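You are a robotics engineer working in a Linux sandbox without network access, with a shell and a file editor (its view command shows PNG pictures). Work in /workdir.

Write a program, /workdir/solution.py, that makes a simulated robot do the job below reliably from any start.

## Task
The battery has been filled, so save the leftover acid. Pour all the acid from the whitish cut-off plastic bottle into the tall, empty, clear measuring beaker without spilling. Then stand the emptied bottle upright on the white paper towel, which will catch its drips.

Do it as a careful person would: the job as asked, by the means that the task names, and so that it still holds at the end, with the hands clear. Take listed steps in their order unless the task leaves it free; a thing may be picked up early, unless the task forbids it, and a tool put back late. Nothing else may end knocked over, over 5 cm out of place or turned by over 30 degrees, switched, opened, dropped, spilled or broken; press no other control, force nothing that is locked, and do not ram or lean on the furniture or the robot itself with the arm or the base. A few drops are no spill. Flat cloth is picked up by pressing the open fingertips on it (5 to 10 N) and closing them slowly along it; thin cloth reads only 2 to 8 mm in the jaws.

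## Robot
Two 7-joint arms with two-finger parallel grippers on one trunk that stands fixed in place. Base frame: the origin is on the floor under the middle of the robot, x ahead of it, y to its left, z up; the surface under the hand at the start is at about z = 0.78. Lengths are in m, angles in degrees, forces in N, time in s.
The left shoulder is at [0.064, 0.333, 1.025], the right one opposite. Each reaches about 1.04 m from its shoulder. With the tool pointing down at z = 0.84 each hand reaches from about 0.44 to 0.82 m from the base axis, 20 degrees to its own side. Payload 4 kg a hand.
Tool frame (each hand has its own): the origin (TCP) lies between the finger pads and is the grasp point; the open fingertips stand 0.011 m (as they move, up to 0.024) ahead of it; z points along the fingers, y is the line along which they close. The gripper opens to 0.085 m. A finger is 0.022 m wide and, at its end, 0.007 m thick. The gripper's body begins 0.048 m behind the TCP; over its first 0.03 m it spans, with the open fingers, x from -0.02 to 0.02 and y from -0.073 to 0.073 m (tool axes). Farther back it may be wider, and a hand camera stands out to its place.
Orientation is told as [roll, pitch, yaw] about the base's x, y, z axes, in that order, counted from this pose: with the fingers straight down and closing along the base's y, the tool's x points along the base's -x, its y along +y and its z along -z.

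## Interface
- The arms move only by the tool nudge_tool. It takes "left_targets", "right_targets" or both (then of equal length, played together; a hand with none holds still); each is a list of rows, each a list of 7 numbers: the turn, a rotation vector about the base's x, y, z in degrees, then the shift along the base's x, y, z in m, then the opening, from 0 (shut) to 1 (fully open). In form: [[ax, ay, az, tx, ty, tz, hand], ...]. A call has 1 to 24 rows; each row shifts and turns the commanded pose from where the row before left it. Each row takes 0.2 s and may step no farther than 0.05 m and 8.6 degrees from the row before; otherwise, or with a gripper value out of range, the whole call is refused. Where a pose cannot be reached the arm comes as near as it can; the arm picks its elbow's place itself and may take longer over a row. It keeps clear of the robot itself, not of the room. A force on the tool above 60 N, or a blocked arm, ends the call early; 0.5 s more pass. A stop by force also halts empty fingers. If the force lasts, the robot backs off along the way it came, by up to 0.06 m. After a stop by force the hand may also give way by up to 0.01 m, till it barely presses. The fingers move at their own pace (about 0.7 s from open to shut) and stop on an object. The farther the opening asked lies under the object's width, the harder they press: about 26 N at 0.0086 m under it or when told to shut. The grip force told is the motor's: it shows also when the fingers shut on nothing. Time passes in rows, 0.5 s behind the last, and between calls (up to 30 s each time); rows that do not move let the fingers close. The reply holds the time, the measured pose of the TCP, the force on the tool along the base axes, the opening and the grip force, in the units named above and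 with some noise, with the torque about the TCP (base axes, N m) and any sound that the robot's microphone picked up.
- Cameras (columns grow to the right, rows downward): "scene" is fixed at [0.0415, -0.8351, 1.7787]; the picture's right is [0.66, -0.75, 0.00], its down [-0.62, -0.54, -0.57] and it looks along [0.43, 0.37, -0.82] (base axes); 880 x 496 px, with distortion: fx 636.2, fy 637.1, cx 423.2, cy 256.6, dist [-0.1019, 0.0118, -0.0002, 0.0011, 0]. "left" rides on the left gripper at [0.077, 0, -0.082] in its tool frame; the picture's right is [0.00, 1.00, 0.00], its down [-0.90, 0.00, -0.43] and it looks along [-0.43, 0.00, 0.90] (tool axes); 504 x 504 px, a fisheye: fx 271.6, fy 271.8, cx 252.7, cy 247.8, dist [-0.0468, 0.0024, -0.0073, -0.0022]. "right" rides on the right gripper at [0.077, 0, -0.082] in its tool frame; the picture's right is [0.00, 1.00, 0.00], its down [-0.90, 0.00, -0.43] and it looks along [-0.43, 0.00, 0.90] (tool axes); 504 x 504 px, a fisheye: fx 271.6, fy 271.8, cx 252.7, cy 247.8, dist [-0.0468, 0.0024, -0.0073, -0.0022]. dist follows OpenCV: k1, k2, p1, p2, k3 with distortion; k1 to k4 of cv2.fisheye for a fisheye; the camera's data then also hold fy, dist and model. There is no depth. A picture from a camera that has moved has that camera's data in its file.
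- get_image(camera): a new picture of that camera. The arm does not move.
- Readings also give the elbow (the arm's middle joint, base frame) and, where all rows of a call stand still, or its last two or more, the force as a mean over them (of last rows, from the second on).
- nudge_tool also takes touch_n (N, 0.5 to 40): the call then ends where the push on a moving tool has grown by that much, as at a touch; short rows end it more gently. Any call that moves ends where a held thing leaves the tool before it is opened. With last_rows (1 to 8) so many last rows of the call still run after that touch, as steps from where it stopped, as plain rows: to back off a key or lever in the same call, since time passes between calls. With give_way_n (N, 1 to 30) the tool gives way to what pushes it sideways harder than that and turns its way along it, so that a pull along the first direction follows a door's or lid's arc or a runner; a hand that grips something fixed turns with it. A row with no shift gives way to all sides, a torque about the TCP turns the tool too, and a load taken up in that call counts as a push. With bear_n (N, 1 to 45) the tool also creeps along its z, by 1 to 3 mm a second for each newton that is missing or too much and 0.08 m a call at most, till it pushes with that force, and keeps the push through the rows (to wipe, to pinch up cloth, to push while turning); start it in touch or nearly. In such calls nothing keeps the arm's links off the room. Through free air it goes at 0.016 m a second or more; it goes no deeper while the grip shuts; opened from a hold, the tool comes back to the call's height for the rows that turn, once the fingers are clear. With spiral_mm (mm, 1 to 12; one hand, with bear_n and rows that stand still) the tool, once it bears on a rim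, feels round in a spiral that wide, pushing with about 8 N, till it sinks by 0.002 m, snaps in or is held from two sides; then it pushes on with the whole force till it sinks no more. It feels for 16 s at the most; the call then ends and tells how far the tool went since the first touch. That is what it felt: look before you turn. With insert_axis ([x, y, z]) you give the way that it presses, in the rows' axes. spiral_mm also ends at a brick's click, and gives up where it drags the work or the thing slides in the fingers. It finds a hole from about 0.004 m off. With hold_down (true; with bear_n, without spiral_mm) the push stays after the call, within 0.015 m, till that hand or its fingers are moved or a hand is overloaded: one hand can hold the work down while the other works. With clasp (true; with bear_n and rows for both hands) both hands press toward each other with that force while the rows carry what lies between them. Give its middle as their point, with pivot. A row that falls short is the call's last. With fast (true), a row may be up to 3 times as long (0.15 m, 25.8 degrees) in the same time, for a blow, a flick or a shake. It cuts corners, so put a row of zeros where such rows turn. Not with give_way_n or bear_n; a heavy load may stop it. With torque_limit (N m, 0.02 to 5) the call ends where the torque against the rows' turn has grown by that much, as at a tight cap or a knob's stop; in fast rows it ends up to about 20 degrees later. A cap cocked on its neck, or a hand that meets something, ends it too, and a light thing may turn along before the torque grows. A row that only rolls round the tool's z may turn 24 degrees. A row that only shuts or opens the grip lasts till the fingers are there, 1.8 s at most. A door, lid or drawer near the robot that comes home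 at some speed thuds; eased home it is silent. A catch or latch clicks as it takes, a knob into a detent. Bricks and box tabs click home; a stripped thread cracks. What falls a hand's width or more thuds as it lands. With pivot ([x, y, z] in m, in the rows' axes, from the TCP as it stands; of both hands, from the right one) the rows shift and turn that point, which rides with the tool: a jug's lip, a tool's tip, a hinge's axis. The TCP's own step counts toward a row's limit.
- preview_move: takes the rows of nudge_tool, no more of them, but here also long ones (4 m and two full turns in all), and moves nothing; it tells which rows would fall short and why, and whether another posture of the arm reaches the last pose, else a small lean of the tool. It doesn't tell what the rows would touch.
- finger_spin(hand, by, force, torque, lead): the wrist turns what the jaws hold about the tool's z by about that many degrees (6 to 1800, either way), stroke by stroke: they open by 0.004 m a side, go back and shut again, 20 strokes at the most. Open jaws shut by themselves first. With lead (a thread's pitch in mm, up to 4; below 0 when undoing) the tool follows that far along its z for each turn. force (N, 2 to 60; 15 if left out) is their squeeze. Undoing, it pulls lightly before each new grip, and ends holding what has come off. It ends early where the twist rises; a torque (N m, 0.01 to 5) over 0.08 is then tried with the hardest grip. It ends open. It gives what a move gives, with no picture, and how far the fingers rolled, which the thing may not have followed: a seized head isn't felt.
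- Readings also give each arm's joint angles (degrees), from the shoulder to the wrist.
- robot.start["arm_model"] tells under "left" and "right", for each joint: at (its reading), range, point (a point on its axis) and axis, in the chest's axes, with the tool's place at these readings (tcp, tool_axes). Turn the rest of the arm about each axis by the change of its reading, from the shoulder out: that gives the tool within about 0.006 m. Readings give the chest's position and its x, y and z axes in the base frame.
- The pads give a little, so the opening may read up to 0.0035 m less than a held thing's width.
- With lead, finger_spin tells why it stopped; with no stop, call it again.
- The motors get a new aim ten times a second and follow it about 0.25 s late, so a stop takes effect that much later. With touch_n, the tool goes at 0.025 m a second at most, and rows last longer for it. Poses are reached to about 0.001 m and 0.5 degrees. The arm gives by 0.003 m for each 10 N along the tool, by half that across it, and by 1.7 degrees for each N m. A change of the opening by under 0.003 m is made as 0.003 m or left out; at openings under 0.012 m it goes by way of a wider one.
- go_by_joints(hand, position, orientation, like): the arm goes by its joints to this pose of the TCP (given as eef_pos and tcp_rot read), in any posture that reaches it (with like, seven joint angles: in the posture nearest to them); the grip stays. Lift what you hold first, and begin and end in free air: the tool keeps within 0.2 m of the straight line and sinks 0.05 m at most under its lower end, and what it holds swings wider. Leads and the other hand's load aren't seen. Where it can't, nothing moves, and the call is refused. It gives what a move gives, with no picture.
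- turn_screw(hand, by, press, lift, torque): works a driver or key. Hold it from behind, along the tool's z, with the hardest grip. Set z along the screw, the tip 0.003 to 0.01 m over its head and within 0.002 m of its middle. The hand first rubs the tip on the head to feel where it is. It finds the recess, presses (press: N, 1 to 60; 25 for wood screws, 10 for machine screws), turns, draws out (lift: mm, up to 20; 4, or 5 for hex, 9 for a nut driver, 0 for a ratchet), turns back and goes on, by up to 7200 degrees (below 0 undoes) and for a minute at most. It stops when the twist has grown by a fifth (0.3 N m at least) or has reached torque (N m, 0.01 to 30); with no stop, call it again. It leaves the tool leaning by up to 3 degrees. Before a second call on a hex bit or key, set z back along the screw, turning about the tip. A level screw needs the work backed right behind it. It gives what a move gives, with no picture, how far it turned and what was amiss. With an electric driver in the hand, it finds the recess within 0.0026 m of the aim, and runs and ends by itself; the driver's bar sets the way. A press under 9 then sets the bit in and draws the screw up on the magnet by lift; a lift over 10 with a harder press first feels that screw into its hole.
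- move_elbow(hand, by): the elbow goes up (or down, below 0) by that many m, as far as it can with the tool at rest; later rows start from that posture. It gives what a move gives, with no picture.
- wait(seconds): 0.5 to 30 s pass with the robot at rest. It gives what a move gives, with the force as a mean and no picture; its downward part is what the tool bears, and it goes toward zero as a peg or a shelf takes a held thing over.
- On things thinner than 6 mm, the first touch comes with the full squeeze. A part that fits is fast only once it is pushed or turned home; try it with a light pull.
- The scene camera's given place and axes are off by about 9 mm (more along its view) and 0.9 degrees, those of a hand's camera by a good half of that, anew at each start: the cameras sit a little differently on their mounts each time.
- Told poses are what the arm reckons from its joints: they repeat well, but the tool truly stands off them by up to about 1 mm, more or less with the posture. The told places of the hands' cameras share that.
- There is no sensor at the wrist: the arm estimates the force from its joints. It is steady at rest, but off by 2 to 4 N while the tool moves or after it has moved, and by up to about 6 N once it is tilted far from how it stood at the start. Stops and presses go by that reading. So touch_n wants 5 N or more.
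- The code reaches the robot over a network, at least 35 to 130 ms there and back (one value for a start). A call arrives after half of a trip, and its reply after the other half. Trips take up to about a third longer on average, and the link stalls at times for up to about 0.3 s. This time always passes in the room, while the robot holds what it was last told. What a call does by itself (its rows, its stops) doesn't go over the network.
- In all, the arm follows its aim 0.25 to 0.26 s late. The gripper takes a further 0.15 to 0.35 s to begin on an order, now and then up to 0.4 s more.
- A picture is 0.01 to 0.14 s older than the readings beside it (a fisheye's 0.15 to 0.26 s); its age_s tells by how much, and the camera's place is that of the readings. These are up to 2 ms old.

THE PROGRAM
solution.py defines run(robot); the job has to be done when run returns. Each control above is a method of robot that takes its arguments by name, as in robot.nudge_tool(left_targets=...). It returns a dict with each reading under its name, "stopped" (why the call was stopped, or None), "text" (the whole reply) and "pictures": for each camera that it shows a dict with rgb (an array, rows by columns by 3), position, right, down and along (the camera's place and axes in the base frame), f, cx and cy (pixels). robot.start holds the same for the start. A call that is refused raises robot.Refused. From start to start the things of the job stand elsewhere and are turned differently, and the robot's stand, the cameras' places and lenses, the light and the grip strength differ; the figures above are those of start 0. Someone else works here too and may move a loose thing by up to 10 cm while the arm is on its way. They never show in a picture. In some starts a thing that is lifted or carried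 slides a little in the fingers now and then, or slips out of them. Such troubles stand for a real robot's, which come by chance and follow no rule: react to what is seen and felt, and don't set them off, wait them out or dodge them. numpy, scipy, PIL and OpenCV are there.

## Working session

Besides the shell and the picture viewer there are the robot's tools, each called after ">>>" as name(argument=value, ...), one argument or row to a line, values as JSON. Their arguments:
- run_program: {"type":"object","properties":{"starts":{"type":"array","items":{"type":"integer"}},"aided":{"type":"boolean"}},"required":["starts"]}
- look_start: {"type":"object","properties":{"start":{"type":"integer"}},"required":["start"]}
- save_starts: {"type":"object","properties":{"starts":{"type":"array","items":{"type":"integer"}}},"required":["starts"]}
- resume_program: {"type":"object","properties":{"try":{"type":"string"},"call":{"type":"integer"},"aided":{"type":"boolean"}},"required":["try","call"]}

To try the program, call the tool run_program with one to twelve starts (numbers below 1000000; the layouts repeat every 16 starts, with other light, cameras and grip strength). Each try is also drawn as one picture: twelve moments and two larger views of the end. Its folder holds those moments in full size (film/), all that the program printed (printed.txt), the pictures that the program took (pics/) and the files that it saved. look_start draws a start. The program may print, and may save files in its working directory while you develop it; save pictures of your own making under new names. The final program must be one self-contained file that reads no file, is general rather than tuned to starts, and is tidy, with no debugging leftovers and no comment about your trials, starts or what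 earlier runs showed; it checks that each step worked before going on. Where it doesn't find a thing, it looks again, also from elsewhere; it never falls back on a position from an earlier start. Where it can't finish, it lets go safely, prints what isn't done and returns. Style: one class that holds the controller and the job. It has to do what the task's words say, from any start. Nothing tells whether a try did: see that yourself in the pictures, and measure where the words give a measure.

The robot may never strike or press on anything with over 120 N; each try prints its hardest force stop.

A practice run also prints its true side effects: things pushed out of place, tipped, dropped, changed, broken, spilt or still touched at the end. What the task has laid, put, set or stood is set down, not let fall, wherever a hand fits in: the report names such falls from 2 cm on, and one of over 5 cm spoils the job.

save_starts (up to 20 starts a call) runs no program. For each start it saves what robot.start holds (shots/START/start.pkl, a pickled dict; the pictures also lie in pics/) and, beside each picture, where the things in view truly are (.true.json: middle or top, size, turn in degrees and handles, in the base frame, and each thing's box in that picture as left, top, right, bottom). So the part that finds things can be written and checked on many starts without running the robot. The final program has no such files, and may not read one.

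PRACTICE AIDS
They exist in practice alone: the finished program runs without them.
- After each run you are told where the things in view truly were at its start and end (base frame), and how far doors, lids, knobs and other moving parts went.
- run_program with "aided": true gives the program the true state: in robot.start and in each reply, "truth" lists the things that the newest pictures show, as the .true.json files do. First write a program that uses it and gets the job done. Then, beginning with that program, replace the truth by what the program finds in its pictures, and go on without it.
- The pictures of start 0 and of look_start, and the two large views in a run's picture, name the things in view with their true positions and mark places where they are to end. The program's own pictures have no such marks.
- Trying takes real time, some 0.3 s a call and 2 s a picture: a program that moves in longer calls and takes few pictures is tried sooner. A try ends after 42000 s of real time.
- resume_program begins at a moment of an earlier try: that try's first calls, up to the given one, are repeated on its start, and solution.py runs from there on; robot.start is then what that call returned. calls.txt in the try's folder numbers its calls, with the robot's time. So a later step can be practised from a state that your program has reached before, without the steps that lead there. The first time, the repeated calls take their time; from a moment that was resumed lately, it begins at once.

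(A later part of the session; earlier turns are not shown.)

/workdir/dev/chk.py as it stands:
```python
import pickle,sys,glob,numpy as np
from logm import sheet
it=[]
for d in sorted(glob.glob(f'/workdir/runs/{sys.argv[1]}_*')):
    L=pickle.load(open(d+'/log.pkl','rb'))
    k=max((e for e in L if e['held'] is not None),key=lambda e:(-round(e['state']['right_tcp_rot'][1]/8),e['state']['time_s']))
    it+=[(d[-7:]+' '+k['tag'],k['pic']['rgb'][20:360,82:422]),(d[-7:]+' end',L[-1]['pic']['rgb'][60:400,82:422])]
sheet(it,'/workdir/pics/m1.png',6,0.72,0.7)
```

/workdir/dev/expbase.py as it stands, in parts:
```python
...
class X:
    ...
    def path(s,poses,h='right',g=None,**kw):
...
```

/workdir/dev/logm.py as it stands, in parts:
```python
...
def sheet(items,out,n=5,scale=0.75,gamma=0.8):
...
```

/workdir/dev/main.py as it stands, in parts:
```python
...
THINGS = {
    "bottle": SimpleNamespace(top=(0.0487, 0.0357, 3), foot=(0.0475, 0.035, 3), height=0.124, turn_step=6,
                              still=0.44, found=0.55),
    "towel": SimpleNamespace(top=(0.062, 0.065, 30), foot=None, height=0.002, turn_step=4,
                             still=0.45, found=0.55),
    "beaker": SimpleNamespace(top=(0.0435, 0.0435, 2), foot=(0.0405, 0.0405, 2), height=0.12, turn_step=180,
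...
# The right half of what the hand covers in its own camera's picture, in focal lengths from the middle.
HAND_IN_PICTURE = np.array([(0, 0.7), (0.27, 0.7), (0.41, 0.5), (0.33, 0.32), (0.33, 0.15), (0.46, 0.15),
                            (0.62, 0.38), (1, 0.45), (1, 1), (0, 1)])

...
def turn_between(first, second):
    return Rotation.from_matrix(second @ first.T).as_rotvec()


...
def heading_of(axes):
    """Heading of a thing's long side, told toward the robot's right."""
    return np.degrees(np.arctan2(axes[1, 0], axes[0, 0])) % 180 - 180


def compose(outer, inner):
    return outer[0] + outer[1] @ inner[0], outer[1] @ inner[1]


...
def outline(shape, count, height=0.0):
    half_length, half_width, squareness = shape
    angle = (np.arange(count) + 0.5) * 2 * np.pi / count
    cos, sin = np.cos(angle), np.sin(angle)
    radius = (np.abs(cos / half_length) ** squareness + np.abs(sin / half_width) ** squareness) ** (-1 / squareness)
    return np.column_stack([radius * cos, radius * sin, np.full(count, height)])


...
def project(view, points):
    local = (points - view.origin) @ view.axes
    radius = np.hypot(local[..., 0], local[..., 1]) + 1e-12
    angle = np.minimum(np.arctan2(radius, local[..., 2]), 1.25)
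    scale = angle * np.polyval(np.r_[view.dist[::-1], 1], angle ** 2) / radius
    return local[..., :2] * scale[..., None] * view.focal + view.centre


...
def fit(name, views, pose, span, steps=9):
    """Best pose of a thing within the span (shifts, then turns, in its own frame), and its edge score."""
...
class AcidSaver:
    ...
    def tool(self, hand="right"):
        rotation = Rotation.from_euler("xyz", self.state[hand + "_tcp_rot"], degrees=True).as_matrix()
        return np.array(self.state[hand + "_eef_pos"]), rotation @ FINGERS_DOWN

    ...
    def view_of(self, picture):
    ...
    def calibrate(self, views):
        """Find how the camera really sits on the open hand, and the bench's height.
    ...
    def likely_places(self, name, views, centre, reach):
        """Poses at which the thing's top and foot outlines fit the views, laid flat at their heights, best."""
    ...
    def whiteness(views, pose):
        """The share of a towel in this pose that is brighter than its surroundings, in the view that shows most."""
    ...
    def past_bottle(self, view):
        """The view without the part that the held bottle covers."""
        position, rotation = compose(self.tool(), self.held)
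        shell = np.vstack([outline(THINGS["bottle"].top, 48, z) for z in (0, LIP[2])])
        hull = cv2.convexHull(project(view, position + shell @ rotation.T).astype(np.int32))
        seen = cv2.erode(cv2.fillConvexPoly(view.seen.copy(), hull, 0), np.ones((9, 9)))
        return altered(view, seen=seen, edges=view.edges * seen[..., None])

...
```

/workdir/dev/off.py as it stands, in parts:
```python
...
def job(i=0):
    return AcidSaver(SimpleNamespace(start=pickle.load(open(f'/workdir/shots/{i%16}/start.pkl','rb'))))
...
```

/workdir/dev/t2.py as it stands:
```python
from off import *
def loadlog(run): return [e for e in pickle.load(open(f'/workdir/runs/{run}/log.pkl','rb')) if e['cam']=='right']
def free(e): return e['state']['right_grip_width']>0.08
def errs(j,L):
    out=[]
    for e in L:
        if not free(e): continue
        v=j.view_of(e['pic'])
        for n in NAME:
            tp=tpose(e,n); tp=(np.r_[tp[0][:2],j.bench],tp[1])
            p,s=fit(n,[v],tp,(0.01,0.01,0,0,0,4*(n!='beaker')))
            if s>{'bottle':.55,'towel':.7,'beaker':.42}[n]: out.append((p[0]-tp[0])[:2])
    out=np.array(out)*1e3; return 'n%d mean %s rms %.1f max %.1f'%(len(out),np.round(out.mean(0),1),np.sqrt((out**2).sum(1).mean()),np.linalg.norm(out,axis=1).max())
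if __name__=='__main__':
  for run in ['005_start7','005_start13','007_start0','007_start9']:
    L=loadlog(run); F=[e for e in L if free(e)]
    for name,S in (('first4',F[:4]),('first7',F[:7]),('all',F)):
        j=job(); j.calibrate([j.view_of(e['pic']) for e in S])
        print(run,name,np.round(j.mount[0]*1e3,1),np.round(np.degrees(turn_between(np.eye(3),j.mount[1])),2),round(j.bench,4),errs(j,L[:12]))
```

```bash
cd /workdir/dev; sed -n 300,610p main.py
```

```text
        drops = np.linspace(0, depth, min(24, int(depth / 0.002) + 2))[1:]
        self.send([(position - drop * UP, rotation) for drop in drops], touch_n=7)
        return position[2] - self.tool()[0][2]

    def set_jaws(self, width, rows=1):
        self.opening["right"] = min(1.0, width / FULLY_OPEN)
        self.send([self.tool()] * rows)

    def ease_grip(self):
        """Squeeze less, but stay well under the measured width: any nearer to it and the jaws let go."""
        for under in (0.006, 0.003):
            self.set_jaws(min(self.state["right_grip_width"] - under, GENTLE_GRIP))

    def gripping(self):
        width, force = self.state["right_grip_width"], self.state["right_finger_force"]
        return HELD_WIDTH[0] < width < HELD_WIDTH[1] and force > 1.5

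    def jaw_heading(self):
        """The heading of a bottle that stands between the jaws."""
        across = self.tool()[1][:, 1]
        return np.degrees(np.arctan2(across[0], -across[1]))

    def holding_at(self, bottle):
        """The tool pose that puts the held bottle in the given pose."""
        return compose(bottle, invert(self.held))

    def carry(self, way, speed=0.07, rate=14):
        self.glide([self.holding_at(bottle) for bottle in way], speed, rate)

    def viewpoint(self, index):
        x, y, height, heading, dip = VIEWPOINTS[index]
        return np.array([x, y, self.bench + height]), aimed(heading, dip)

    def park_left_arm(self):
        position, rotation = self.tool("left")
        shoulder = np.array(self.state["chest position"]) + [0.064, 0.333, 0]
        bearing = np.arctan2(position[1] - shoulder[1], position[0] - shoulder[0])
        self.glide([(shoulder + [0.44, 0.03, 0.14], turn(-bearing * UP) @ rotation)], 0.22, 38, "left")

    def go_home(self):
        """Go high over the bench, into the posture from which the side grasp and the pour are in reach."""
        position, rotation = self.viewpoint(0)
        orientation = Rotation.from_matrix(rotation @ FINGERS_DOWN).as_euler("xyz", degrees=True)
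        try:
            self.state = self.robot.go_by_joints(hand="right", position=position.tolist(),
                                                 orientation=orientation.tolist(), like=HOME_POSTURE)
        except self.robot.Refused as refusal:
            print("Keeping the arm's posture:", refusal)
        self.glide([(position, rotation)])

    # ---- Planning

    def chain(self, joints):
        """The tool's pose and the joints' points and axes at the given joint angles (radians)."""
        link, points, axes = (np.zeros(3), np.eye(3)), [], []
        turns = turn(self.arm.axes * (joints - self.arm.at)[:, None])
        for point, axis, rotation in zip(self.arm.points, self.arm.axes, turns):
            points.append(link[0] + link[1] @ point)
            axes.append(link[1] @ axis)
            link = compose(link, (point - rotation @ point, rotation))
        return compose(link, self.arm.tool), np.array(points), np.array(axes)

    def steps_along(self, way):
        way = [self.tool()] + list(way)
        for a, b in zip(way, way[1:]):
            count = 1 + int(max(np.divide(apart(a, b), (0.03, 7))))
            yield from (between(a, b, (i + 1) / count) for i in range(count))

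    def joint_room(self, way):
        """The least distance of any joint from its end along the way; negative where it can't be followed."""
        joints, room = np.radians(self.state["right_joint angles"]), np.inf
        for position, rotation in self.steps_along(way):
            for _ in range(3):
                tool, points, axes = self.chain(joints)
                error = np.r_[position - tool[0], 0.3 * turn_between(tool[1], rotation)]
                jacobian = np.vstack([np.cross(axes, tool[0] - points).T, 0.3 * axes.T])
                joints = joints + jacobian.T @ np.linalg.solve(jacobian @ jacobian.T + 1e-4 * np.eye(6), error)
            if np.linalg.norm(error) > 0.003:
                return -np.inf
            room = min(room, (joints - self.arm.limits[:, 0]).min(), (self.arm.limits[:, 1] - joints).min())
        return np.degrees(room)

    def clearance(self, way):
        """The least gap between the beaker and the hand, with what it holds, along the way."""
        balls = HAND_BALLS
        if self.held is not None:
            shell = np.vstack([outline(THINGS["bottle"].top, 16, z) for z in np.linspace(0, LIP[2], 5)])
            balls = np.vstack([balls, np.column_stack([shell @ self.held[1].T + self.held[0], np.zeros(len(shell))])])
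        centres = np.array([position + balls[:, :3] @ rotation.T for position, rotation in self.steps_along(way)])
        offset = centres - self.where["beaker"][0]
        beside = np.maximum(np.hypot(offset[..., 0], offset[..., 1]) - BEAKER_RADIUS, 0)
        above = np.maximum(offset[..., 2] - THINGS["beaker"].height, 0)
        return (np.hypot(beside, above) - balls[:, 3]).min()

    def overhang(self, way):
        """How far the low wrist gets toward the things at the back, or the held bottle toward the bench's edge."""
        near, far = self.clear_strip
        wrists = [position - WRIST * rotation[:, 2] for position, rotation in way]
        return max([0] + [wrist[0] - far for wrist in wrists if wrist[2] < self.bench + 0.25]
                   + [near - position[0] for position, _ in way if self.held is not None])

    def choose(self, plans):
        """The choice of the best plan that the arm can follow, or None.

        A plan is (choice, cost, way that must clear the beaker, way that follows it).
        """
        ranked = []
        for choice, cost, way, onward in plans:
            gap = self.clearance(way)
            if gap < 0.006:
                continue
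            way = way + onward
            merit = min(self.joint_room(way), 15) + 400 * min(gap - 0.03, 0) - 300 * self.overhang(way) - cost
            ranked.append((merit, choice, way))
        for merit, choice, way in sorted(ranked, key=lambda entry: -entry[0])[:12]:
            if merit > -60 and "would fall short" not in self.robot.preview_move(right_targets=self.rows(way))["text"]:
                return choice
        return None

    # ---- Seeing

    def view_of(self, picture):
        gray = np.sqrt(np.asarray(picture["rgb"], np.float32).mean(2) + 4)
        focal, centre = np.array([picture["f"], picture["fy"]]), np.array([picture["cx"], picture["cy"]])
        rows, columns = np.indices(gray.shape)
        lens = (np.hypot(columns - centre[0], rows - centre[1]) < 0.965 * focal[0]).astype(np.float32)
        hand = [(HAND_IN_PICTURE * (side, 1) * focal + centre).astype(np.int32) for side in (-1, 1)]
        seen = cv2.fillPoly(lens.copy(), hand, 0)
        axes = Rotation.from_matrix(np.column_stack([picture["right"], picture["down"], picture["along"]]))
        view = SimpleNamespace(gray=gray, lens=lens, seen=seen, edges=edge_field(gray, seen), focal=focal,
                               centre=centre, dist=np.array(picture["dist"]),
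                               told=(np.array(picture["position"]), axes.as_matrix()))
        view.origin, view.axes = compose(view.told, self.mount)
        return view

    def look(self):
        return self.view_of(self.robot.get_image(camera="right")["pictures"]["right"])

    def calibrate(self, views):
        """Find how the camera really sits on the open hand, and the bench's height.

        The pads in the picture tell the camera's place; corners seen in several views tell how it is turned.
        """
        origin, axes = compose(invert(self.tool()), views[-1].told)
        riding = [altered(close_up(view, 1.2), origin=origin, axes=axes) for view in views]
        (pads, _), score = fit("pads", riding, (np.zeros(3), np.eye(3)), (0.014, 0.012, 0.016, 0, 0, 0), 29)
        pairs = shared_corners(views)

        def misses(twist):
            self.mount = -origin @ axes - turn(twist) @ ((pads - origin) @ axes), turn(twist)
            for view in views:
                view.origin, view.axes = compose(view.told, self.mount)
            return np.concatenate([ray_miss(*pair) for pair in pairs] + [40 * twist])

        twist = np.zeros(3)
        for tolerance in (2.0, 0.7, 0.3):
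            twist = least_squares(misses, twist, loss="cauchy", f_scale=tolerance, x_scale=0.01).x
        if np.sum(np.abs(misses(twist)) < 0.5) < 60 or score < 0.35:
            raise Trouble("the pictures don't show how the camera sits")

        heights = []
        for first, second, first_rays, second_rays in pairs:
            a, b = first_rays @ first.axes.T, second_rays @ second.axes.T
            normal = np.cross(a, b)
            parallax = (normal ** 2).sum(1)
            reach = (np.cross(second.origin - first.origin, b) * normal).sum(1) / np.maximum(parallax, 1e-9)
            heights.extend((first.origin[2] + reach * a[:, 2])[parallax > 0.02])
        for window in (0.025, 0.008):
            flat = [z for z in heights if abs(z - self.bench) < window]
            self.bench = np.median(flat) if len(flat) > 20 else self.bench

    def likely_places(self, name, views, centre, reach):
        """Poses at which the thing's top and foot outlines fit the views, laid flat at their heights, best."""
        thing, cell = THINGS[name], 0.0015
        x, y = np.meshgrid(*[np.arange(c - r - 0.07, c + r + 0.07, cell) for c, r in zip(centre, reach)])
        layers = [(thing.top, thing.height)] + [(thing.foot, 0.003)] * (name == "beaker")
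        headings = np.arange(0, 180, thing.turn_step)
        scores = np.zeros((len(headings),) + x.shape, np.float32)
        for shape, height in layers:
            field = 0
            for view in views:
                pixels = project(view, np.dstack([x, y, np.full_like(x, self.bench + height)]))
                field = field + edge_field(sample(view.gray, pixels), sample(view.seen, pixels))
            for score, heading in zip(scores, headings):
                loop = outline(shape, 240) @ leaning(heading).T
                half = int(np.abs(loop).max() / cell) + 2
                angle = 2 * np.arctan2(tangents(loop)[:, 1], tangents(loop)[:, 0])
                column, row = (np.round(loop[:, :2] / cell).astype(int) + half).T
                for channel, weights in enumerate((np.cos(angle), np.sin(angle))):
                    kernel = np.zeros((2 * half + 1,) * 2, np.float32)
                    np.add.at(kernel, (row, column), weights)
                    score += cv2.filter2D(field[..., channel], -1, kernel, borderType=cv2.BORDER_CONSTANT)
        best, places = scores.max(0), []
        best[(np.abs(x - centre[0]) > reach[0]) | (np.abs(y - centre[1]) > reach[1])] = -np.inf
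        if name == "beaker" and self.held is None and "bottle" in self.where:
            best[np.hypot(x - self.where["bottle"][0][0], y - self.where["bottle"][0][1]) < 0.07] = -np.inf
        for _ in range(6):
            row, column = np.unravel_index(best.argmax(), best.shape)
            heading = headings[scores[:, row, column].argmax()]
            places.append((np.array([x[row, column], y[row, column], self.bench]), leaning(heading)))
            best[np.hypot(x - x[row, column], y - y[row, column]) < 0.015] = -np.inf
        return places

    @staticmethod
    def whiteness(views, pose):
        """The share of a towel in this pose that is brighter than its surroundings, in the view that shows most."""
        rings = np.multiply.outer((0.3, 0.6, 0.88, 1.12), outline(THINGS["towel"].top, 64))
        shares = [(0, 0)]
        for view in views:
            pixels = project(view, pose[0] + rings @ pose[1].T)
            gray, seen = sample(view.gray, pixels), sample(view.seen, pixels) > 0.99
            within, around = gray[:3][seen[:3]], gray[3][seen[3]]
            if len(within) >= 60 and len(around) >= 20:
                shares.append((len(within), np.mean(within > np.percentile(around, 75))))
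        return max(shares)[1]

    def spot(self, name, views, anywhere=False):
        """Find a standing thing and note its pose. Tell how far that is from the last one, or None if unseen."""
        thing, before = THINGS[name], self.where.get(name)
        if anywhere:
            places = self.likely_places(name, views, (0.42, -0.42), (0.28, 0.5))
        else:
            places = [before] + self.likely_places(name, views, before[0][:2], (0.11, 0.11))

        def shift(pose):
            return np.inf if before is None else np.linalg.norm((pose[0] - before[0])[:2])

        def margin(pose, score):
            if name == "towel" and self.whiteness(views, pose) < (0.94 if anywhere else 0.78):
                return -1
            return score - (thing.still if shift(pose) < 0.008 else thing.found)

        span = (0.008, 0.008, 0, 0, 0, 8 * (name != "beaker"))
        pose, score = max((fit(name, views, place, span) for place in places), key=lambda entry: margin(*entry))
        if name == "bottle":
            pose, score = fit(name, views, pose, (0.008, 0.003, 0.003, 0, 0, 2))
        if margin(pose, score) < 0:
            return None
        self.where[name] = np.r_[pose[0][:2], self.bench], leaning(heading_of(pose[1]))
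        return shift(pose)

    def survey(self):
        """Look over the bench from several places until all three things are found."""
        self.go_home()
        views, missing = [], list(THINGS)
        for index in range(len(VIEWPOINTS)):
            if index:
                self.glide([self.viewpoint(index)], 0.22, 38)
            views.append(self.look())
            if index < 2:
                continue
            if self.clear_strip is None:
                self.calibrate([self.view_of(self.robot.start["pictures"]["right"])] + views)
            for chosen in (views[-3:], views[-1:]):
                missing = [name for name in missing if self.spot(name, chosen, anywhere=True) is None]
            if not missing or (self.emptied and missing == ["beaker"]):
                xs = [pose[0][0] for pose in self.where.values()] + [self.where["towel"][0][0] - 0.06]
                self.clear_strip = self.clear_strip or (min(xs), max(xs) + 0.1)
                return
        raise Trouble("can't find the " + " or the ".join(missing))

    def look_in_hand(self):
        """Take a picture and follow any slide of the bottle in the fingers."""
        view = self.look()
        near, bottle = [close_up(view)], compose(self.tool(), self.held)
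        on_bench = np.r_[self.tool()[0][:2], self.bench], leaning(self.jaw_heading())
        pose, score = fit("bottle", near, bottle, (0.004, 0, 0.004, 0, 3, 0))
        for guess, span in ((bottle, (0.024, 0, 0.024, 0, 20, 0)), (on_bench, (0.05, 0, 0.004, 0, 0, 0))):
            other, other_score = fit("bottle", near, guess, span, 21)
            if other_score > score + 0.07:
                pose, score = other, other_score
        if score < 0.4:
            raise Trouble("the bottle is not seen in the fingers")
        distance, angle = apart(compose(pose, (LIP, np.eye(3))), compose(bottle, (LIP, np.eye(3))))
        if distance > 0.003 or angle > 2:
            self.held = compose(invert(self.tool()), pose)
        distance, angle = apart(invert(self.taken), invert(self.held))
        if distance > 0.018 or angle > 15:
            raise Trouble("the bottle has slid too far in the fingers")
        return view

    def keep_in(self, bottle):
        """Look at the bottle in the hand and, if it has slid, bring it back into the pose."""
        held = self.held
        view = self.look_in_hand()
        if self.held is not held:
            self.carry([bottle], 0.04, 10)
        return view

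    def past_bottle(self, view):
        """The view without the part that the held bottle covers."""
        position, rotation = compose(self.tool(), self.held)
        shell = np.vstack([outline(THINGS["bottle"].top, 48, z) for z in (0, LIP[2])])
        hull = cv2.convexHull(project(view, position + shell @ rotation.T).astype(np.int32))
        seen = cv2.erode(cv2.fillConvexPoly(view.seen.copy(), hull, 0), np.ones((9, 9)))
        return altered(view, seen=seen, edges=view.edges * seen[..., None])

    def stream_shows(self, view):
        """Whether the two banks of a stream show on the bottle's lower wall."""
        position, rotation = compose(self.tool(), self.held)
        half_length, half_width, squareness = THINGS["bottle"].top
        across = np.linspace(-0.75, 0.75, 40)
        wall = (half_length - 0.002) * (1 - np.abs(across) ** squareness) ** (1 / squareness)
        heights = np.linspace(0.04, 0.11, 20)
        lines = np.stack(np.broadcast_arrays(wall[:, None], half_width * across[:, None], heights), -1)
        support, _ = edge_support(close_up(view), position + lines @ rotation.T, rotation[:, 2])
        return min(support[across < 0].max(), support[across > 0].max()) > 0.5 * len(heights)

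    def bottle_on_towel(self):
        position, rotation = compose(invert(self.where["towel"]), self.where["bottle"])
        foot = position + outline(THINGS["bottle"].foot, 32) @ rotation.T
```

```bash
cd /workdir/dev; ls /workdir/runs | tail -30; python3 chk.py 025; cat logm.py
```

```text
021_start9
022_start17
022_start20
022_start21
022_start26
022_start30
022_start9
023_start32
023_start33
023_start34
023_start35
023_start36
023_start37
023_start38
023_start39
023_start40
023_start41
024_start36
025_start42
025_start43
025_start44
025_start45
025_start46
025_start47
025_start48
025_start49
025_start50
025_start51
025_start52
025_start53
import pickle,sys,numpy as np
from PIL import Image,ImageDraw
def sheet(items,out,n=5,scale=0.75,gamma=0.8):
    ims=[]
    for tag,rgb in items:
        i=Image.fromarray((255*(np.asarray(rgb)/255.)**gamma).astype('uint8')); i=i.resize((int(i.width*scale),int(i.height*scale)),Image.BICUBIC)
        ImageDraw.Draw(i).text((3,3),tag,fill=(255,255,0)); ims.append(i)
    w=max(i.width for i in ims);h=max(i.height for i in ims)
    M=Image.new('RGB',(w*n,h*((len(ims)+n-1)//n)))
    for j,i in enumerate(ims): M.paste(i,((j%n)*w,(j//n)*h))
    M.save(out)
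if __name__=='__main__':
    L=pickle.load(open(f'/workdir/runs/{sys.argv[1]}/log.pkl','rb'))
    sheet([(e['tag']+' '+e['cam'],e['pic']['rgb']) for e in L if e['cam']!='scene'],'/workdir/pics/m1.png',6,0.62)
```

View /workdir/pics/m1.png

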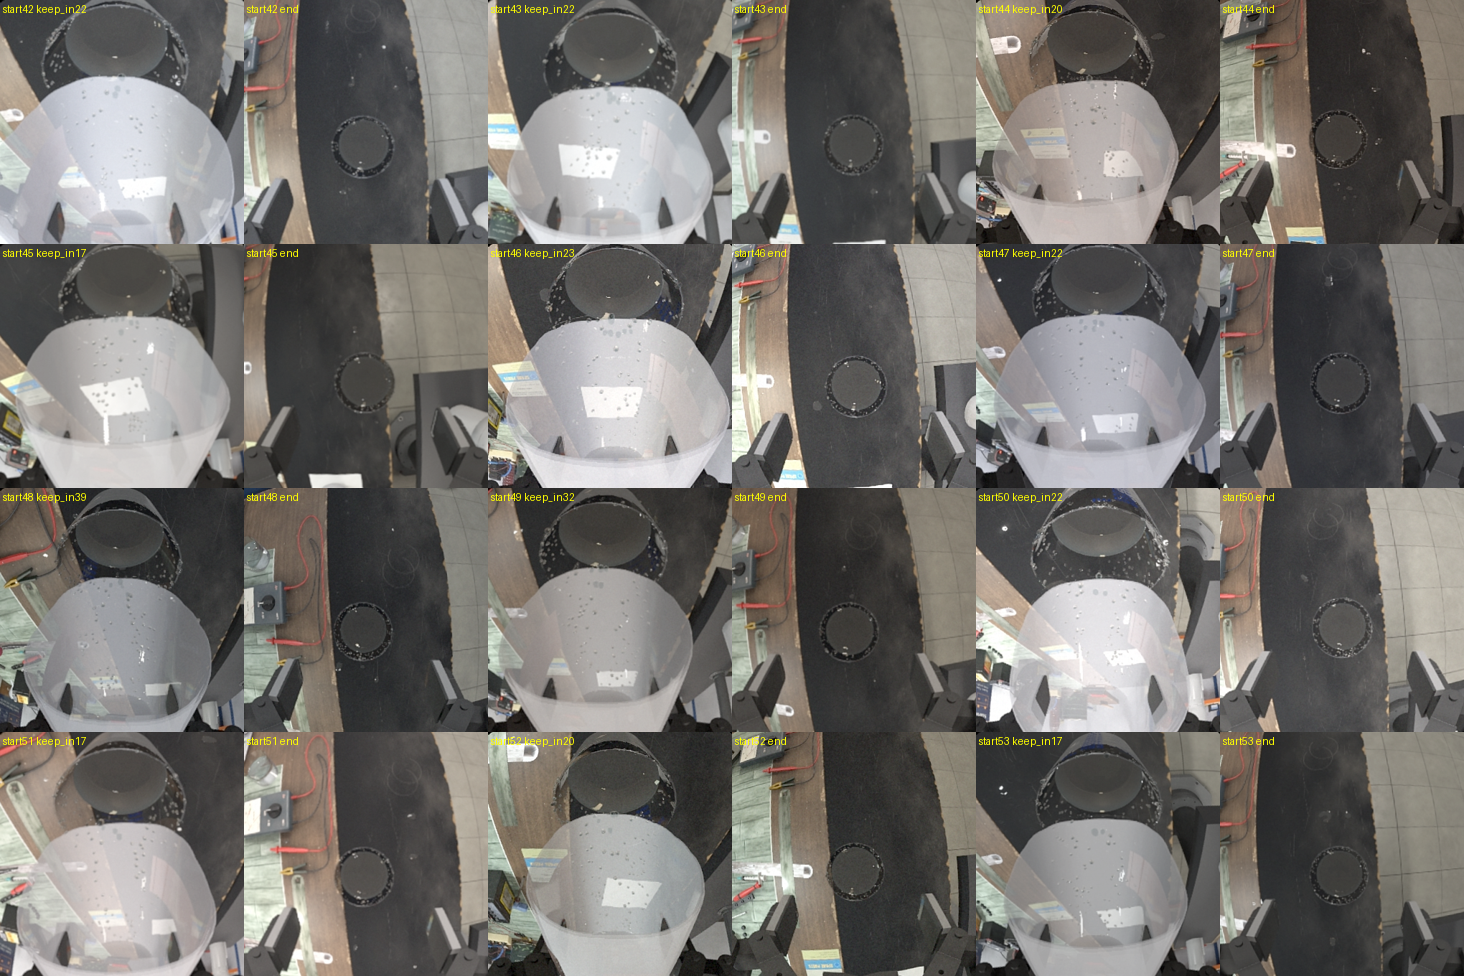

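```bash
cd /workdir/dev; cat > t17.py <<'EOF'
from t2 import *
from logm import sheet
it=[]
for r,tw in (('025_start44',(0.38,-0.08)),('025_start49',(0.38,-0.08)),('025_start52',(0.38,-0.13))):
    L=loadlog(r); j=job(); j.mount=L[7]['mount']; j.bench=L[7]['bench']
    V=[j.view_of(e['pic']) for e in L[1:7]]; tp=L[7]['where']['towel']
    print(r,tp[0],heading_of(tp[1]))
    for nm,ch in [('0-2',V[:3]),('3-5',V[3:])]+[(str(i),[V[i]]) for i in range(6)]:
        p,s=fit('towel',ch,tp,(0.008,0.008,0,0,0,8))
        pl=j.likely_places('towel',ch,(0.42,-0.42),(0.28,0.5))
        print('  ',nm,'true fit %.2f white %.2f'%(s,j.whiteness(ch,p)),np.round(p[0]-tp[0],3),[ '%.0f'%(1e3*np.linalg.norm(q[0]-tp[0])) for q in pl])
    for e,v in zip(L[1:7],V):
        im=np.array(e['pic']['rgb']).copy()
        m=(v.seen>0.5).astype(np.uint8); c,_=cv2.findContours(m,cv2.RETR_LIST,cv2.CHAIN_APPROX_NONE); cv2.drawContours(im,c,-1,(255,0,0),1)
        px=project(v,tp[0]+outline(THINGS['towel'].top,64)@tp[1].T)
        for q in px: cv2.circle(im,tuple(int(a) for a in q),1,(0,255,0),-1)
        if e in (L[1],) or True: it.append((r+e['tag'],im))
sheet([it[i] for i in (0,1,2,5,6,7,8,11,12,13,14,17)],'/workdir/pics/m1.png',4,0.8,0.8)
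EOF
sed -i 's/if e in (L\[1\],) or True: //' t17.py; python3 t17.py
```

```text
025_start44 [ 0.3807 -0.0812  0.7811] -180.0
   0-2 true fit 0.41 white 0.28 [-0.001 -0.002  0.   ] ['521', '539', '764', '560', '683', '459']
   3-5 true fit 0.50 white 1.00 [0. 0. 0.] ['560', '763', '523', '535', '0', '592']
   0 true fit 0.84 white 0.98 [-0.001 -0.001  0.   ] ['2', '198', '226', '322', '198', '290']
   1 true fit 0.22 white 0.30 [ 0.011 -0.001  0.   ] ['746', '773', '542', '821', '758', '521']
   2 true fit 0.29 white 0.86 [-0.004 -0.006  0.   ] ['765', '766', '770', '570', '641', '535']
   3 true fit 0.00 white 0.00 [0.013 0.011 0.   ] ['764', '680', '748', '559', '682', '744']
   4 true fit 0.13 white 0.00 [-0.006  0.002  0.   ] ['763', '779', '484', '537', '757', '521']
   5 true fit 0.91 white 1.00 [0. 0. 0.] ['0', '226', '221', '18', '290', '212']
025_start49 [ 0.3807 -0.0795  0.7795] -0.3755555555555645
   0-2 true fit 0.51 white 0.57 [-0.001 -0.001  0.   ] ['523', '765', '541', '5', '562', '687']
   3-5 true fit 0.51 white 1.00 [-0. -0.  0.] ['765', '561', '522', '0', '751', '610']
   0 true fit 0.84 white 0.99 [-0.001 -0.001  0.   ] ['2', '200', '226', '198', '275', '522']
   1 true fit 0.31 white 0.63 [ 0.005 -0.002  0.   ] ['747', '243', '775', '542', '828', '560']
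   2 true fit 0.40 white 0.98 [-0.003 -0.001  0.   ] ['765', '573', '522', '769', '644', '673']
   3 true fit 0.00 white 0.00 [-0.013 -0.011  0.   ] ['766', '750', '682', '480', '685', '560']
   4 true fit 0.13 white 0.00 [ 0.011 -0.003  0.   ] ['765', '784', '315', '750', '487', '541']
   5 true fit 0.88 white 1.00 [0. 0. 0.] ['0', '227', '200', '523', '292', '199']
025_start52 [ 0.3815 -0.1292  0.7797] -180.0
   0-2 true fit 0.54 white 0.65 [-0.001 -0.001  0.   ] ['2', '523', '541', '561', '334', '766']
   3-5 true fit 0.57 white 1.00 [0. 0. 0.] ['524', '562', '1', '223', '765', '513']
   0 true fit 0.88 white 1.00 [-0.001 -0.001  0.   ] ['2', '222', '199', '292', '275', '213']
   1 true fit 0.37 white 0.69 [ 0.001 -0.002  0.   ] ['750', '766', '543', '523', '561', '4']
   2 true fit 0.37 white 0.94 [-0.002 -0.     0.   ] ['765', '524', '737', '536', '435', '334']
   3 true fit 0.00 white 0.00 [0.013 0.011 0.   ] ['747', '766', '679', '562', '684', '522']
   4 true fit 0.25 white 0.37 [ 0.002 -0.001  0.   ] ['536', '761', '224', '784', '442', '339']
   5 true fit 0.89 white 1.00 [0. 0. 0.] ['1', '201', '222', '200', '199', '227']
```

View /workdir/pics/m1.png

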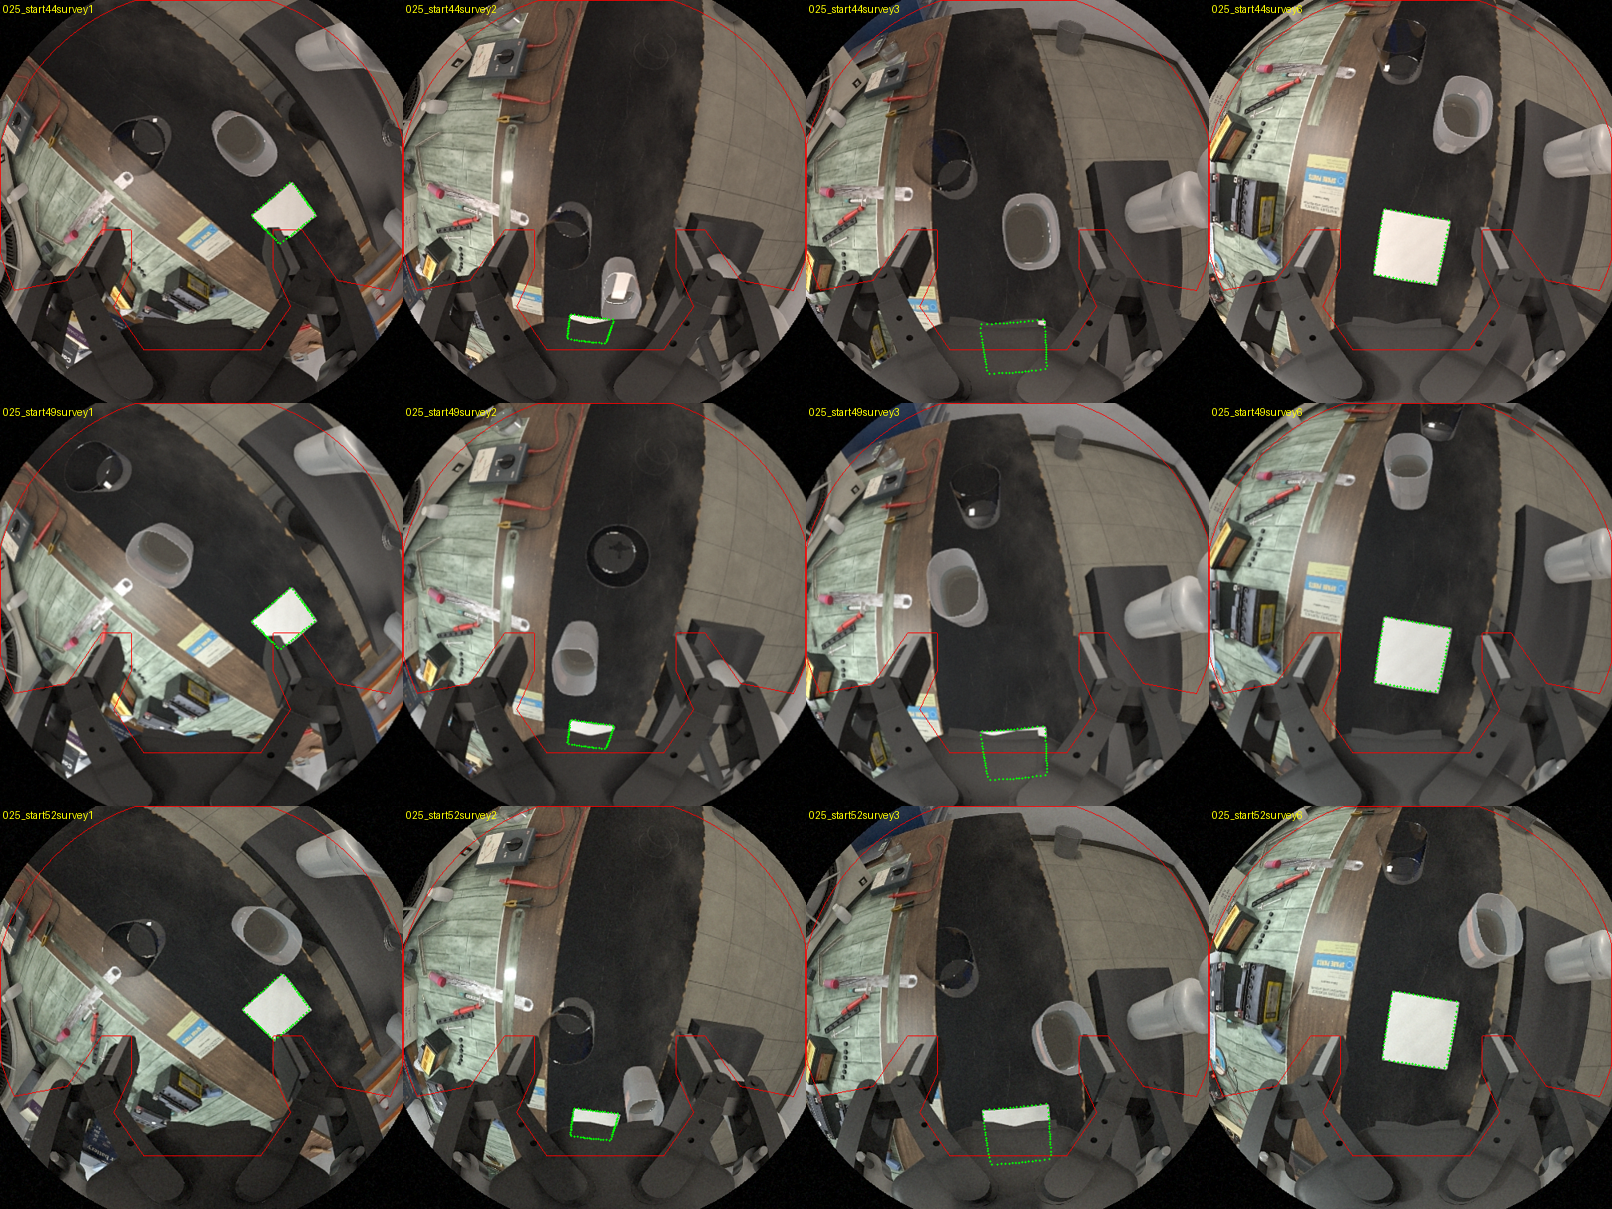

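```bash
cd /workdir/dev; nproc; cat > t18.py <<'EOF'
from t2 import *
import glob,os,multiprocessing as mp
cv2.setNumThreads(1)
OLD=M.HAND_IN_PICTURE.copy()
NEW=np.array([(0, 0.52), (0.41, 0.52), (0.33, 0.32), (0.33, 0.15), (0.46, 0.15), (0.62, 0.38), (1, 0.45), (1, 1), (0, 1)])
def one(r):
    L=loadlog(r); k=next(i for i,e in enumerate(L) if len(e['where'])==3); W=L[k]['where']; out=r
    for mask in (OLD,NEW):
        M.HAND_IN_PICTURE=mask
        j=job(); V=[j.view_of(e['pic']) for e in L[0:4]]; j.state=L[3]['state']; j.calibrate(V); V=V[1:]
        out+=' | cal %.1f b%.4f'%(np.degrees(np.linalg.norm(turn_between(j.mount[1],L[k]['mount'][1]))),j.bench)
        for n in THINGS:
            F=[fit(n,V,p,(0.008,0.008,0,0,0,8*(n!='beaker'))) for p in j.likely_places(n,V,(0.42,-0.42),(0.28,0.5))]
            wh=[j.whiteness(V,p) if n=='towel' else 1 for p,s in F]
            d=[np.linalg.norm((p[0]-W[n][0])[:2]) for p,s in F]
            near=max([(s,w) for (p,s),x,w in zip(F,d,wh) if x<0.012]+[(0,0)]); far=max([s for (p,s),x,w in zip(F,d,wh) if x>=0.012 and w>=0.94]+[0])
            out+=' %s %.2f%s/%.2f'%(n[:2],near[0],'w%.2f'%near[1] if n=='towel' else '',far)
            j.where[n]=W[n]
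    return out
if __name__=='__main__':
    R=sorted(os.path.basename(d) for d in glob.glob('/workdir/runs/02[35]_*') if os.path.exists(d+'/log.pkl'))
    with mp.Pool(4) as P:
        for o in P.imap(one,R): print(o,flush=True)
EOF
OMP_NUM_THREADS=1 python3 t18.py
```

```text
2
023_start32 | cal 0.0 b0.7837 bo 0.81/0.33 to 0.76w1.00/0.00 be 0.57/0.13 | cal 0.0 b0.7837 bo 0.81/0.33 to 0.73w1.00/0.00 be 0.56/0.13
023_start33 | cal 0.0 b0.7809 bo 0.81/0.31 to 0.85w1.00/0.00 be 0.67/0.13 | cal 0.0 b0.7810 bo 0.81/0.31 to 0.00w0.00/0.00 be 0.66/0.13
023_start34 | cal 0.0 b0.7802 bo 0.81/0.33 to 0.89w1.00/0.00 be 0.58/0.15 | cal 0.0 b0.7802 bo 0.81/0.33 to 0.90w1.00/0.00 be 0.58/0.15
023_start35 | cal 0.0 b0.7798 bo 0.67/0.31 to 0.88w1.00/0.00 be 0.56/0.14 | cal 0.0 b0.7800 bo 0.67/0.31 to 0.66w1.00/0.00 be 0.56/0.14
023_start36 | cal 0.0 b0.7791 bo 0.79/0.19 to 0.81w1.00/0.00 be 0.56/0.13 | cal 0.0 b0.7791 bo 0.80/0.39 to 0.75w1.00/0.00 be 0.56/0.13
023_start37 | cal 0.0 b0.7804 bo 0.85/0.37 to 0.89w1.00/0.00 be 0.63/0.17 | cal 0.1 b0.7801 bo 0.85/0.37 to 0.89w1.00/0.00 be 0.64/0.17
023_start38 | cal 0.0 b0.7795 bo 0.83/0.37 to 0.88w1.00/0.00 be 0.60/0.18 | cal 0.1 b0.7795 bo 0.83/0.37 to 0.61w1.00/0.00 be 0.60/0.18
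023_start39 | cal 0.1 b0.7792 bo 0.75/0.41 to 0.68w0.77/0.00 be 0.58/0.15 | cal 0.1 b0.7794 bo 0.85/0.21 to 0.00w0.00/0.00 be 0.58/0.15
023_start40 | cal 0.0 b0.7783 bo 0.70/0.20 to 0.68w0.96/0.00 be 0.61/0.22 | cal 0.0 b0.7783 bo 0.72/0.20 to 0.00w0.00/0.00 be 0.61/0.22
023_start41 | cal 0.1 b0.7796 bo 0.64/0.24 to 0.61w0.83/0.00 be 0.55/0.18 | cal 0.1 b0.7797 bo 0.64/0.24 to 0.73w1.00/0.00 be 0.55/0.17
025_start42 | cal 0.0 b0.7786 bo 0.80/0.35 to 0.89w1.00/0.00 be 0.65/0.13 | cal 0.0 b0.7786 bo 0.80/0.35 to 0.64w1.00/0.00 be 0.65/0.13
025_start43 | cal 0.0 b0.7805 bo 0.78/0.37 to 0.88w1.00/0.00 be 0.62/0.17 | cal 0.0 b0.7805 bo 0.79/0.36 to 0.88w1.00/0.00 be 0.62/0.17
025_start44 | cal 0.0 b0.7809 bo 0.76/0.37 to 0.00w0.00/0.00 be 0.60/0.21 | cal 0.0 b0.7810 bo 0.83/0.35 to 0.00w0.00/0.00 be 0.60/0.21
025_start45 | cal 0.0 b0.7784 bo 0.77/0.20 to 0.80w1.00/0.00 be 0.55/0.18 | cal 0.0 b0.7784 bo 0.77/0.20 to 0.87w1.00/0.00 be 0.55/0.18
025_start46 | cal 0.0 b0.7781 bo 0.76/0.34 to 0.83w1.00/0.00 be 0.67/0.13 | cal 0.1 b0.7777 bo 0.83/0.31 to 0.69w1.00/0.00 be 0.67/0.13
025_start47 | cal 0.0 b0.7793 bo 0.77/0.32 to 0.64w0.97/0.00 be 0.64/0.17 | cal 0.0 b0.7794 bo 0.80/0.32 to 0.74w1.00/0.00 be 0.64/0.17
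025_start48 | cal 0.0 b0.7812 bo 0.81/0.33 to 0.84w1.00/0.00 be 0.56/0.14 | cal 0.0 b0.7812 bo 0.81/0.33 to 0.78w1.00/0.00 be 0.56/0.14
025_start49 | cal 0.2 b0.7798 bo 0.77/0.31 to 0.51w0.73/0.00 be 0.64/0.14 | cal 0.2 b0.7798 bo 0.77/0.31 to 0.00w0.00/0.00 be 0.64/0.17
025_start50 | cal 0.0 b0.7798 bo 0.84/0.35 to 0.85w1.00/0.00 be 0.61/0.17 | cal 0.0 b0.7799 bo 0.84/0.34 to 0.90w1.00/0.00 be 0.61/0.17
025_start51 | cal 0.0 b0.7810 bo 0.66/0.22 to 0.87w1.00/0.00 be 0.55/0.14 | cal 0.0 b0.7810 bo 0.66/0.22 to 0.65w1.00/0.00 be 0.55/0.14
025_start52 | cal 0.1 b0.7789 bo 0.73/0.34 to 0.54w0.68/0.00 be 0.56/0.13 | cal 0.0 b0.7789 bo 0.79/0.37 to 0.78w1.00/0.00 be 0.56/0.13
025_start53 | cal 0.0 b0.7787 bo 0.83/0.36 to 0.82w1.00/0.00 be 0.63/0.18 | cal 0.0 b0.7788 bo 0.83/0.36 to 0.89w1.00/0.00 be 0.63/0.18
```

```bash
cd /workdir/dev; python3 - <<'EOF'
s=open('main.py').read()
old="""HAND_IN_PICTURE = np.array([(0, 0.7), (0.27, 0.7), (0.41, 0.5), (0.33, 0.32), (0.33, 0.15), (0.46, 0.15),
                            (0.62, 0.38), (1, 0.45), (1, 1), (0, 1)])"""
new="""HAND_IN_PICTURE = np.array([(0, 0.52), (0.41, 0.52), (0.33, 0.32), (0.33, 0.15), (0.46, 0.15), (0.62, 0.38),
                            (1, 0.45), (1, 1), (0, 1)])"""
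assert old in s; s=s.replace(old,new)
old="""            for chosen in (views[-3:], views[-1:]):
"""
new="""            for chosen in [views[-3:]] + [[view] for view in reversed(views[-3:])]:
"""
assert old in s; s=s.replace(old,new)
old="""        for _ in range(6):
            try:
                for step in steps:"""
new="""        for _ in range(8):
            try:
                for step in steps:"""
assert old in s; s=s.replace(old,new)
open('main.py','w').write(s)
EOF
cat > t19.py <<'EOF'
from t2 import *
import glob,os,multiprocessing as mp
cv2.setNumThreads(1)
def one(r):
    L=loadlog(r); k=next(i for i,e in enumerate(L) if len(e['where'])==3); W=L[k]['where']; out=r[4:]
    j=job(); j.mount=L[k]['mount']; j.bench=L[k]['bench']; V=[j.view_of(e['pic']) for e in L[1:4]]; j.where=dict(W)
    for n in THINGS:
        out+=' | '+n[:2]
        for v in V:
            F=[fit(n,[v],p,(0.008,0.008,0,0,0,8*(n!='beaker'))) for p in j.likely_places(n,[v],(0.42,-0.42),(0.28,0.5))]
            wh=[j.whiteness([v],p) if n=='towel' else 1 for p,s in F]
            d=[np.linalg.norm((p[0]-W[n][0])[:2]) for p,s in F]
            near=max([s for (p,s),x,w in zip(F,d,wh) if x<0.012 and w>=0.94]+[0]); far=max([s for (p,s),x,w in zip(F,d,wh) if x>=0.012 and w>=0.94]+[0])
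            out+=' %2.0f/%2.0f%s'%(100*near,100*far,'!' if far>max(near,THINGS[n].found) else ' ')
    return out
if __name__=='__main__':
    R=sorted(os.path.basename(d) for d in glob.glob('/workdir/runs/02[35]_*') if os.path.exists(d+'/log.pkl'))
    with mp.Pool(2) as P:
        for o in P.imap(one,R): print(o,flush=True)
EOF
OMP_NUM_THREADS=1 python3 t19.py
```

```text
start32 | bo 90/38  79/44  81/33  | to 91/ 0   0/ 0   0/ 0  | be 48/22  68/22  47/26 
start33 | bo 80/33  87/44  82/34  | to 93/ 0   0/ 0   0/ 0  | be 60/24  81/24  63/28 
start34 | bo 85/40  85/44  85/43  | to 91/ 0   0/ 0  72/ 0  | be 56/27  61/23  54/23 
start35 | bo 66/43  74/46  71/44  | to 88/ 0   0/ 0   0/ 0  | be 53/25  72/24  46/26 
start36 | bo 85/47   0/44  79/43  | to 87/ 0   0/ 0   0/ 0  | be 56/23  61/23  54/29 
start37 | bo 93/41  87/45  85/40  | to 90/ 0   0/ 0   0/ 0  | be 63/20  67/27  64/25 
start38 | bo 91/47  86/45  84/39  | to 88/ 0   0/ 0   0/ 0  | be 64/23  73/27  50/28 
start39 | bo 86/42   0/39  84/36  | to 91/ 0   0/ 0   0/ 0  | be 65/26  54/26  51/25 
start40 | bo 71/44  80/40  77/38  | to 89/ 0   0/ 0   0/ 0  | be 62/28  66/27  59/26 
start41 | bo 65/51   0/42   0/37  | to 84/ 0   0/ 0   0/ 0  | be 49/28  69/28  49/25 
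start42 | bo 86/41  80/45  84/42  | to 89/ 0   0/ 0   0/ 0  | be 62/24  75/28  61/28 
start43 | bo 88/41   0/44  85/42  | to 90/ 0   0/ 0  72/ 0  | be 70/22  66/27  62/25 
start44 | bo 88/38   0/51  93/47  | to 84/ 0   0/ 0   0/ 0  | be 64/25  61/22  65/25 
start45 | bo 82/40  78/42  82/41  | to 87/ 0  74/ 0  81/ 0  | be 69/28  45/29  54/22 
start46 | bo 81/38   0/47  84/45  | to 87/ 0   0/ 0   0/ 0  | be 76/21  61/23  67/25 
start47 | bo 87/43   0/45  81/38  | to 87/52   0/ 0   0/ 0  | be 60/23  75/31  62/26 
start48 | bo 91/39  76/43  84/43  | to 92/ 0   0/ 0   0/ 0  | be 48/24  68/22  44/24 
start49 | bo 75/40  84/44  81/36  | to 84/ 0   0/ 0   0/ 0  | be 57/26  83/25  57/25 
start50 | bo 86/42  86/41  85/40  | to 91/ 0  81/ 0  80/ 0  | be 59/19  63/26  58/24 
start51 | bo 62/42  76/45  69/44  | to 91/ 0   0/ 0   0/ 0  | be 48/24  74/23  51/25 
start52 | bo 85/39   0/54  81/44  | to 88/ 0   0/ 0   0/ 0  | be 57/23  62/22  55/23 
start53 | bo 89/39  86/48  84/41  | to 89/ 0  86/ 0  77/ 0  | be 63/24  65/31  62/27 
```

```bash
cd /workdir/dev; cat > t20.py <<'EOF'
from t2 import *
import glob,os,multiprocessing as mp,collections
cv2.setNumThreads(1)
NEW=M.HAND_IN_PICTURE.copy()
OLD=np.array([(0, 0.7), (0.27, 0.7), (0.41, 0.5), (0.33, 0.32), (0.33, 0.15), (0.46, 0.15),(0.62, 0.38), (1, 0.45), (1, 1), (0, 1)])
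def one(r):
    L=loadlog(r); res=[]
    for e,nx in zip(L[4:],L[5:]):
        tag=e['tag'].rstrip('0123456789')
        if tag in('survey',): continue
        names={'approach':['bottle','beaker'],'turn_bot':['bottle'],'stand_on':['bottle','towel'],'aim':['beaker'],'keep_in':['towel']}.get(tag,[])
        for n in names:
            if n not in nx['where']: continue
            j=job(); j.mount=e['mount']; j.bench=e['bench']; j.state=e['state']; j.held=e['held']; sc=[]
            if tag=='keep_in' and np.linalg.norm((compose(j.tool(),j.held)[0]-nx['where']['towel'][0])[:2])>0.012: continue
            for mask in (OLD,NEW):
                M.HAND_IN_PICTURE=mask; v=j.view_of(e['pic'])
                if tag=='aim': v=j.past_bottle(v)
                p,s=fit(n,[v],nx['where'][n],(0.008,0.008,0,0,0,8*(n!='beaker')))
                sc+=[s,j.whiteness([v],p) if n=='towel' else 1]
            res.append((tag+' '+n,r,e['tag'],sc))
    return res
if __name__=='__main__':
    R=sorted(os.path.basename(d) for d in glob.glob('/workdir/runs/02[35]_*') if os.path.exists(d+'/log.pkl'))
    D=collections.defaultdict(list)
    with mp.Pool(2) as P:
        for res in P.imap(one,R):
            for k,r,t,sc in res: D[k].append(sc)
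    for k,v in D.items():
        v=np.array(v); print(k,len(v),'old p0/10/50',np.round(np.percentile(v[:,0],(0,10,50)),2),'new',np.round(np.percentile(v[:,2],(0,10,50)),2),'worst change %.2f'%(v[:,2]-v[:,0]).min(),'white',np.round(np.percentile(v[:,1],(0,10,50)),2),np.round(np.percentile(v[:,3],(0,10,50)),2))
EOF
OMP_NUM_THREADS=1 python3 t20.py; awk 'length>120' main.py; python3 -m pyflakes main.py 2>&1 | head; grep -n "open(\|pickle\|truth\|print" main.py
```

```text
approach bottle 104 old p0/10/50 [0.52 0.62 0.76] new [0.52 0.62 0.76] worst change -0.00 white [1. 1. 1.] [1. 1. 1.]
approach beaker 104 old p0/10/50 [0.12 0.21 0.36] new [0.12 0.21 0.36] worst change -0.00 white [1. 1. 1.] [1. 1. 1.]
aim beaker 47 old p0/10/50 [0.38 0.47 0.58] new [0.38 0.47 0.58] worst change -0.00 white [1. 1. 1.] [1. 1. 1.]
keep_in towel 52 old p0/10/50 [0.32 0.38 0.45] new [0.31 0.35 0.4 ] worst change -0.13 white [0.68 0.81 0.89] [0.87 0.93 0.96]
stand_on bottle 22 old p0/10/50 [0.4  0.54 0.65] new [0.4  0.54 0.65] worst change -0.00 white [1. 1. 1.] [1. 1. 1.]
stand_on towel 22 old p0/10/50 [0.74 0.79 0.81] new [0.74 0.79 0.81] worst change -0.00 white [0.99 1.   1.  ] [0.99 1.   1.  ]
turn_bot bottle 10 old p0/10/50 [0.67 0.72 0.78] new [0.67 0.72 0.78] worst change -0.00 white [1. 1. 1.] [1. 1. 1.]
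python3.13: No module named pyflakes
347:            print("Keeping the arm's posture:", refusal)
900:                print("Done: the acid is in the beaker and the bottle stands on the towel.")
903:                print("Starting over:", trouble)
908:            print("The hand could not be cleared:", trouble)
909:        print("Not done:", "the bottle is not standing on the towel." if self.emptied else
```

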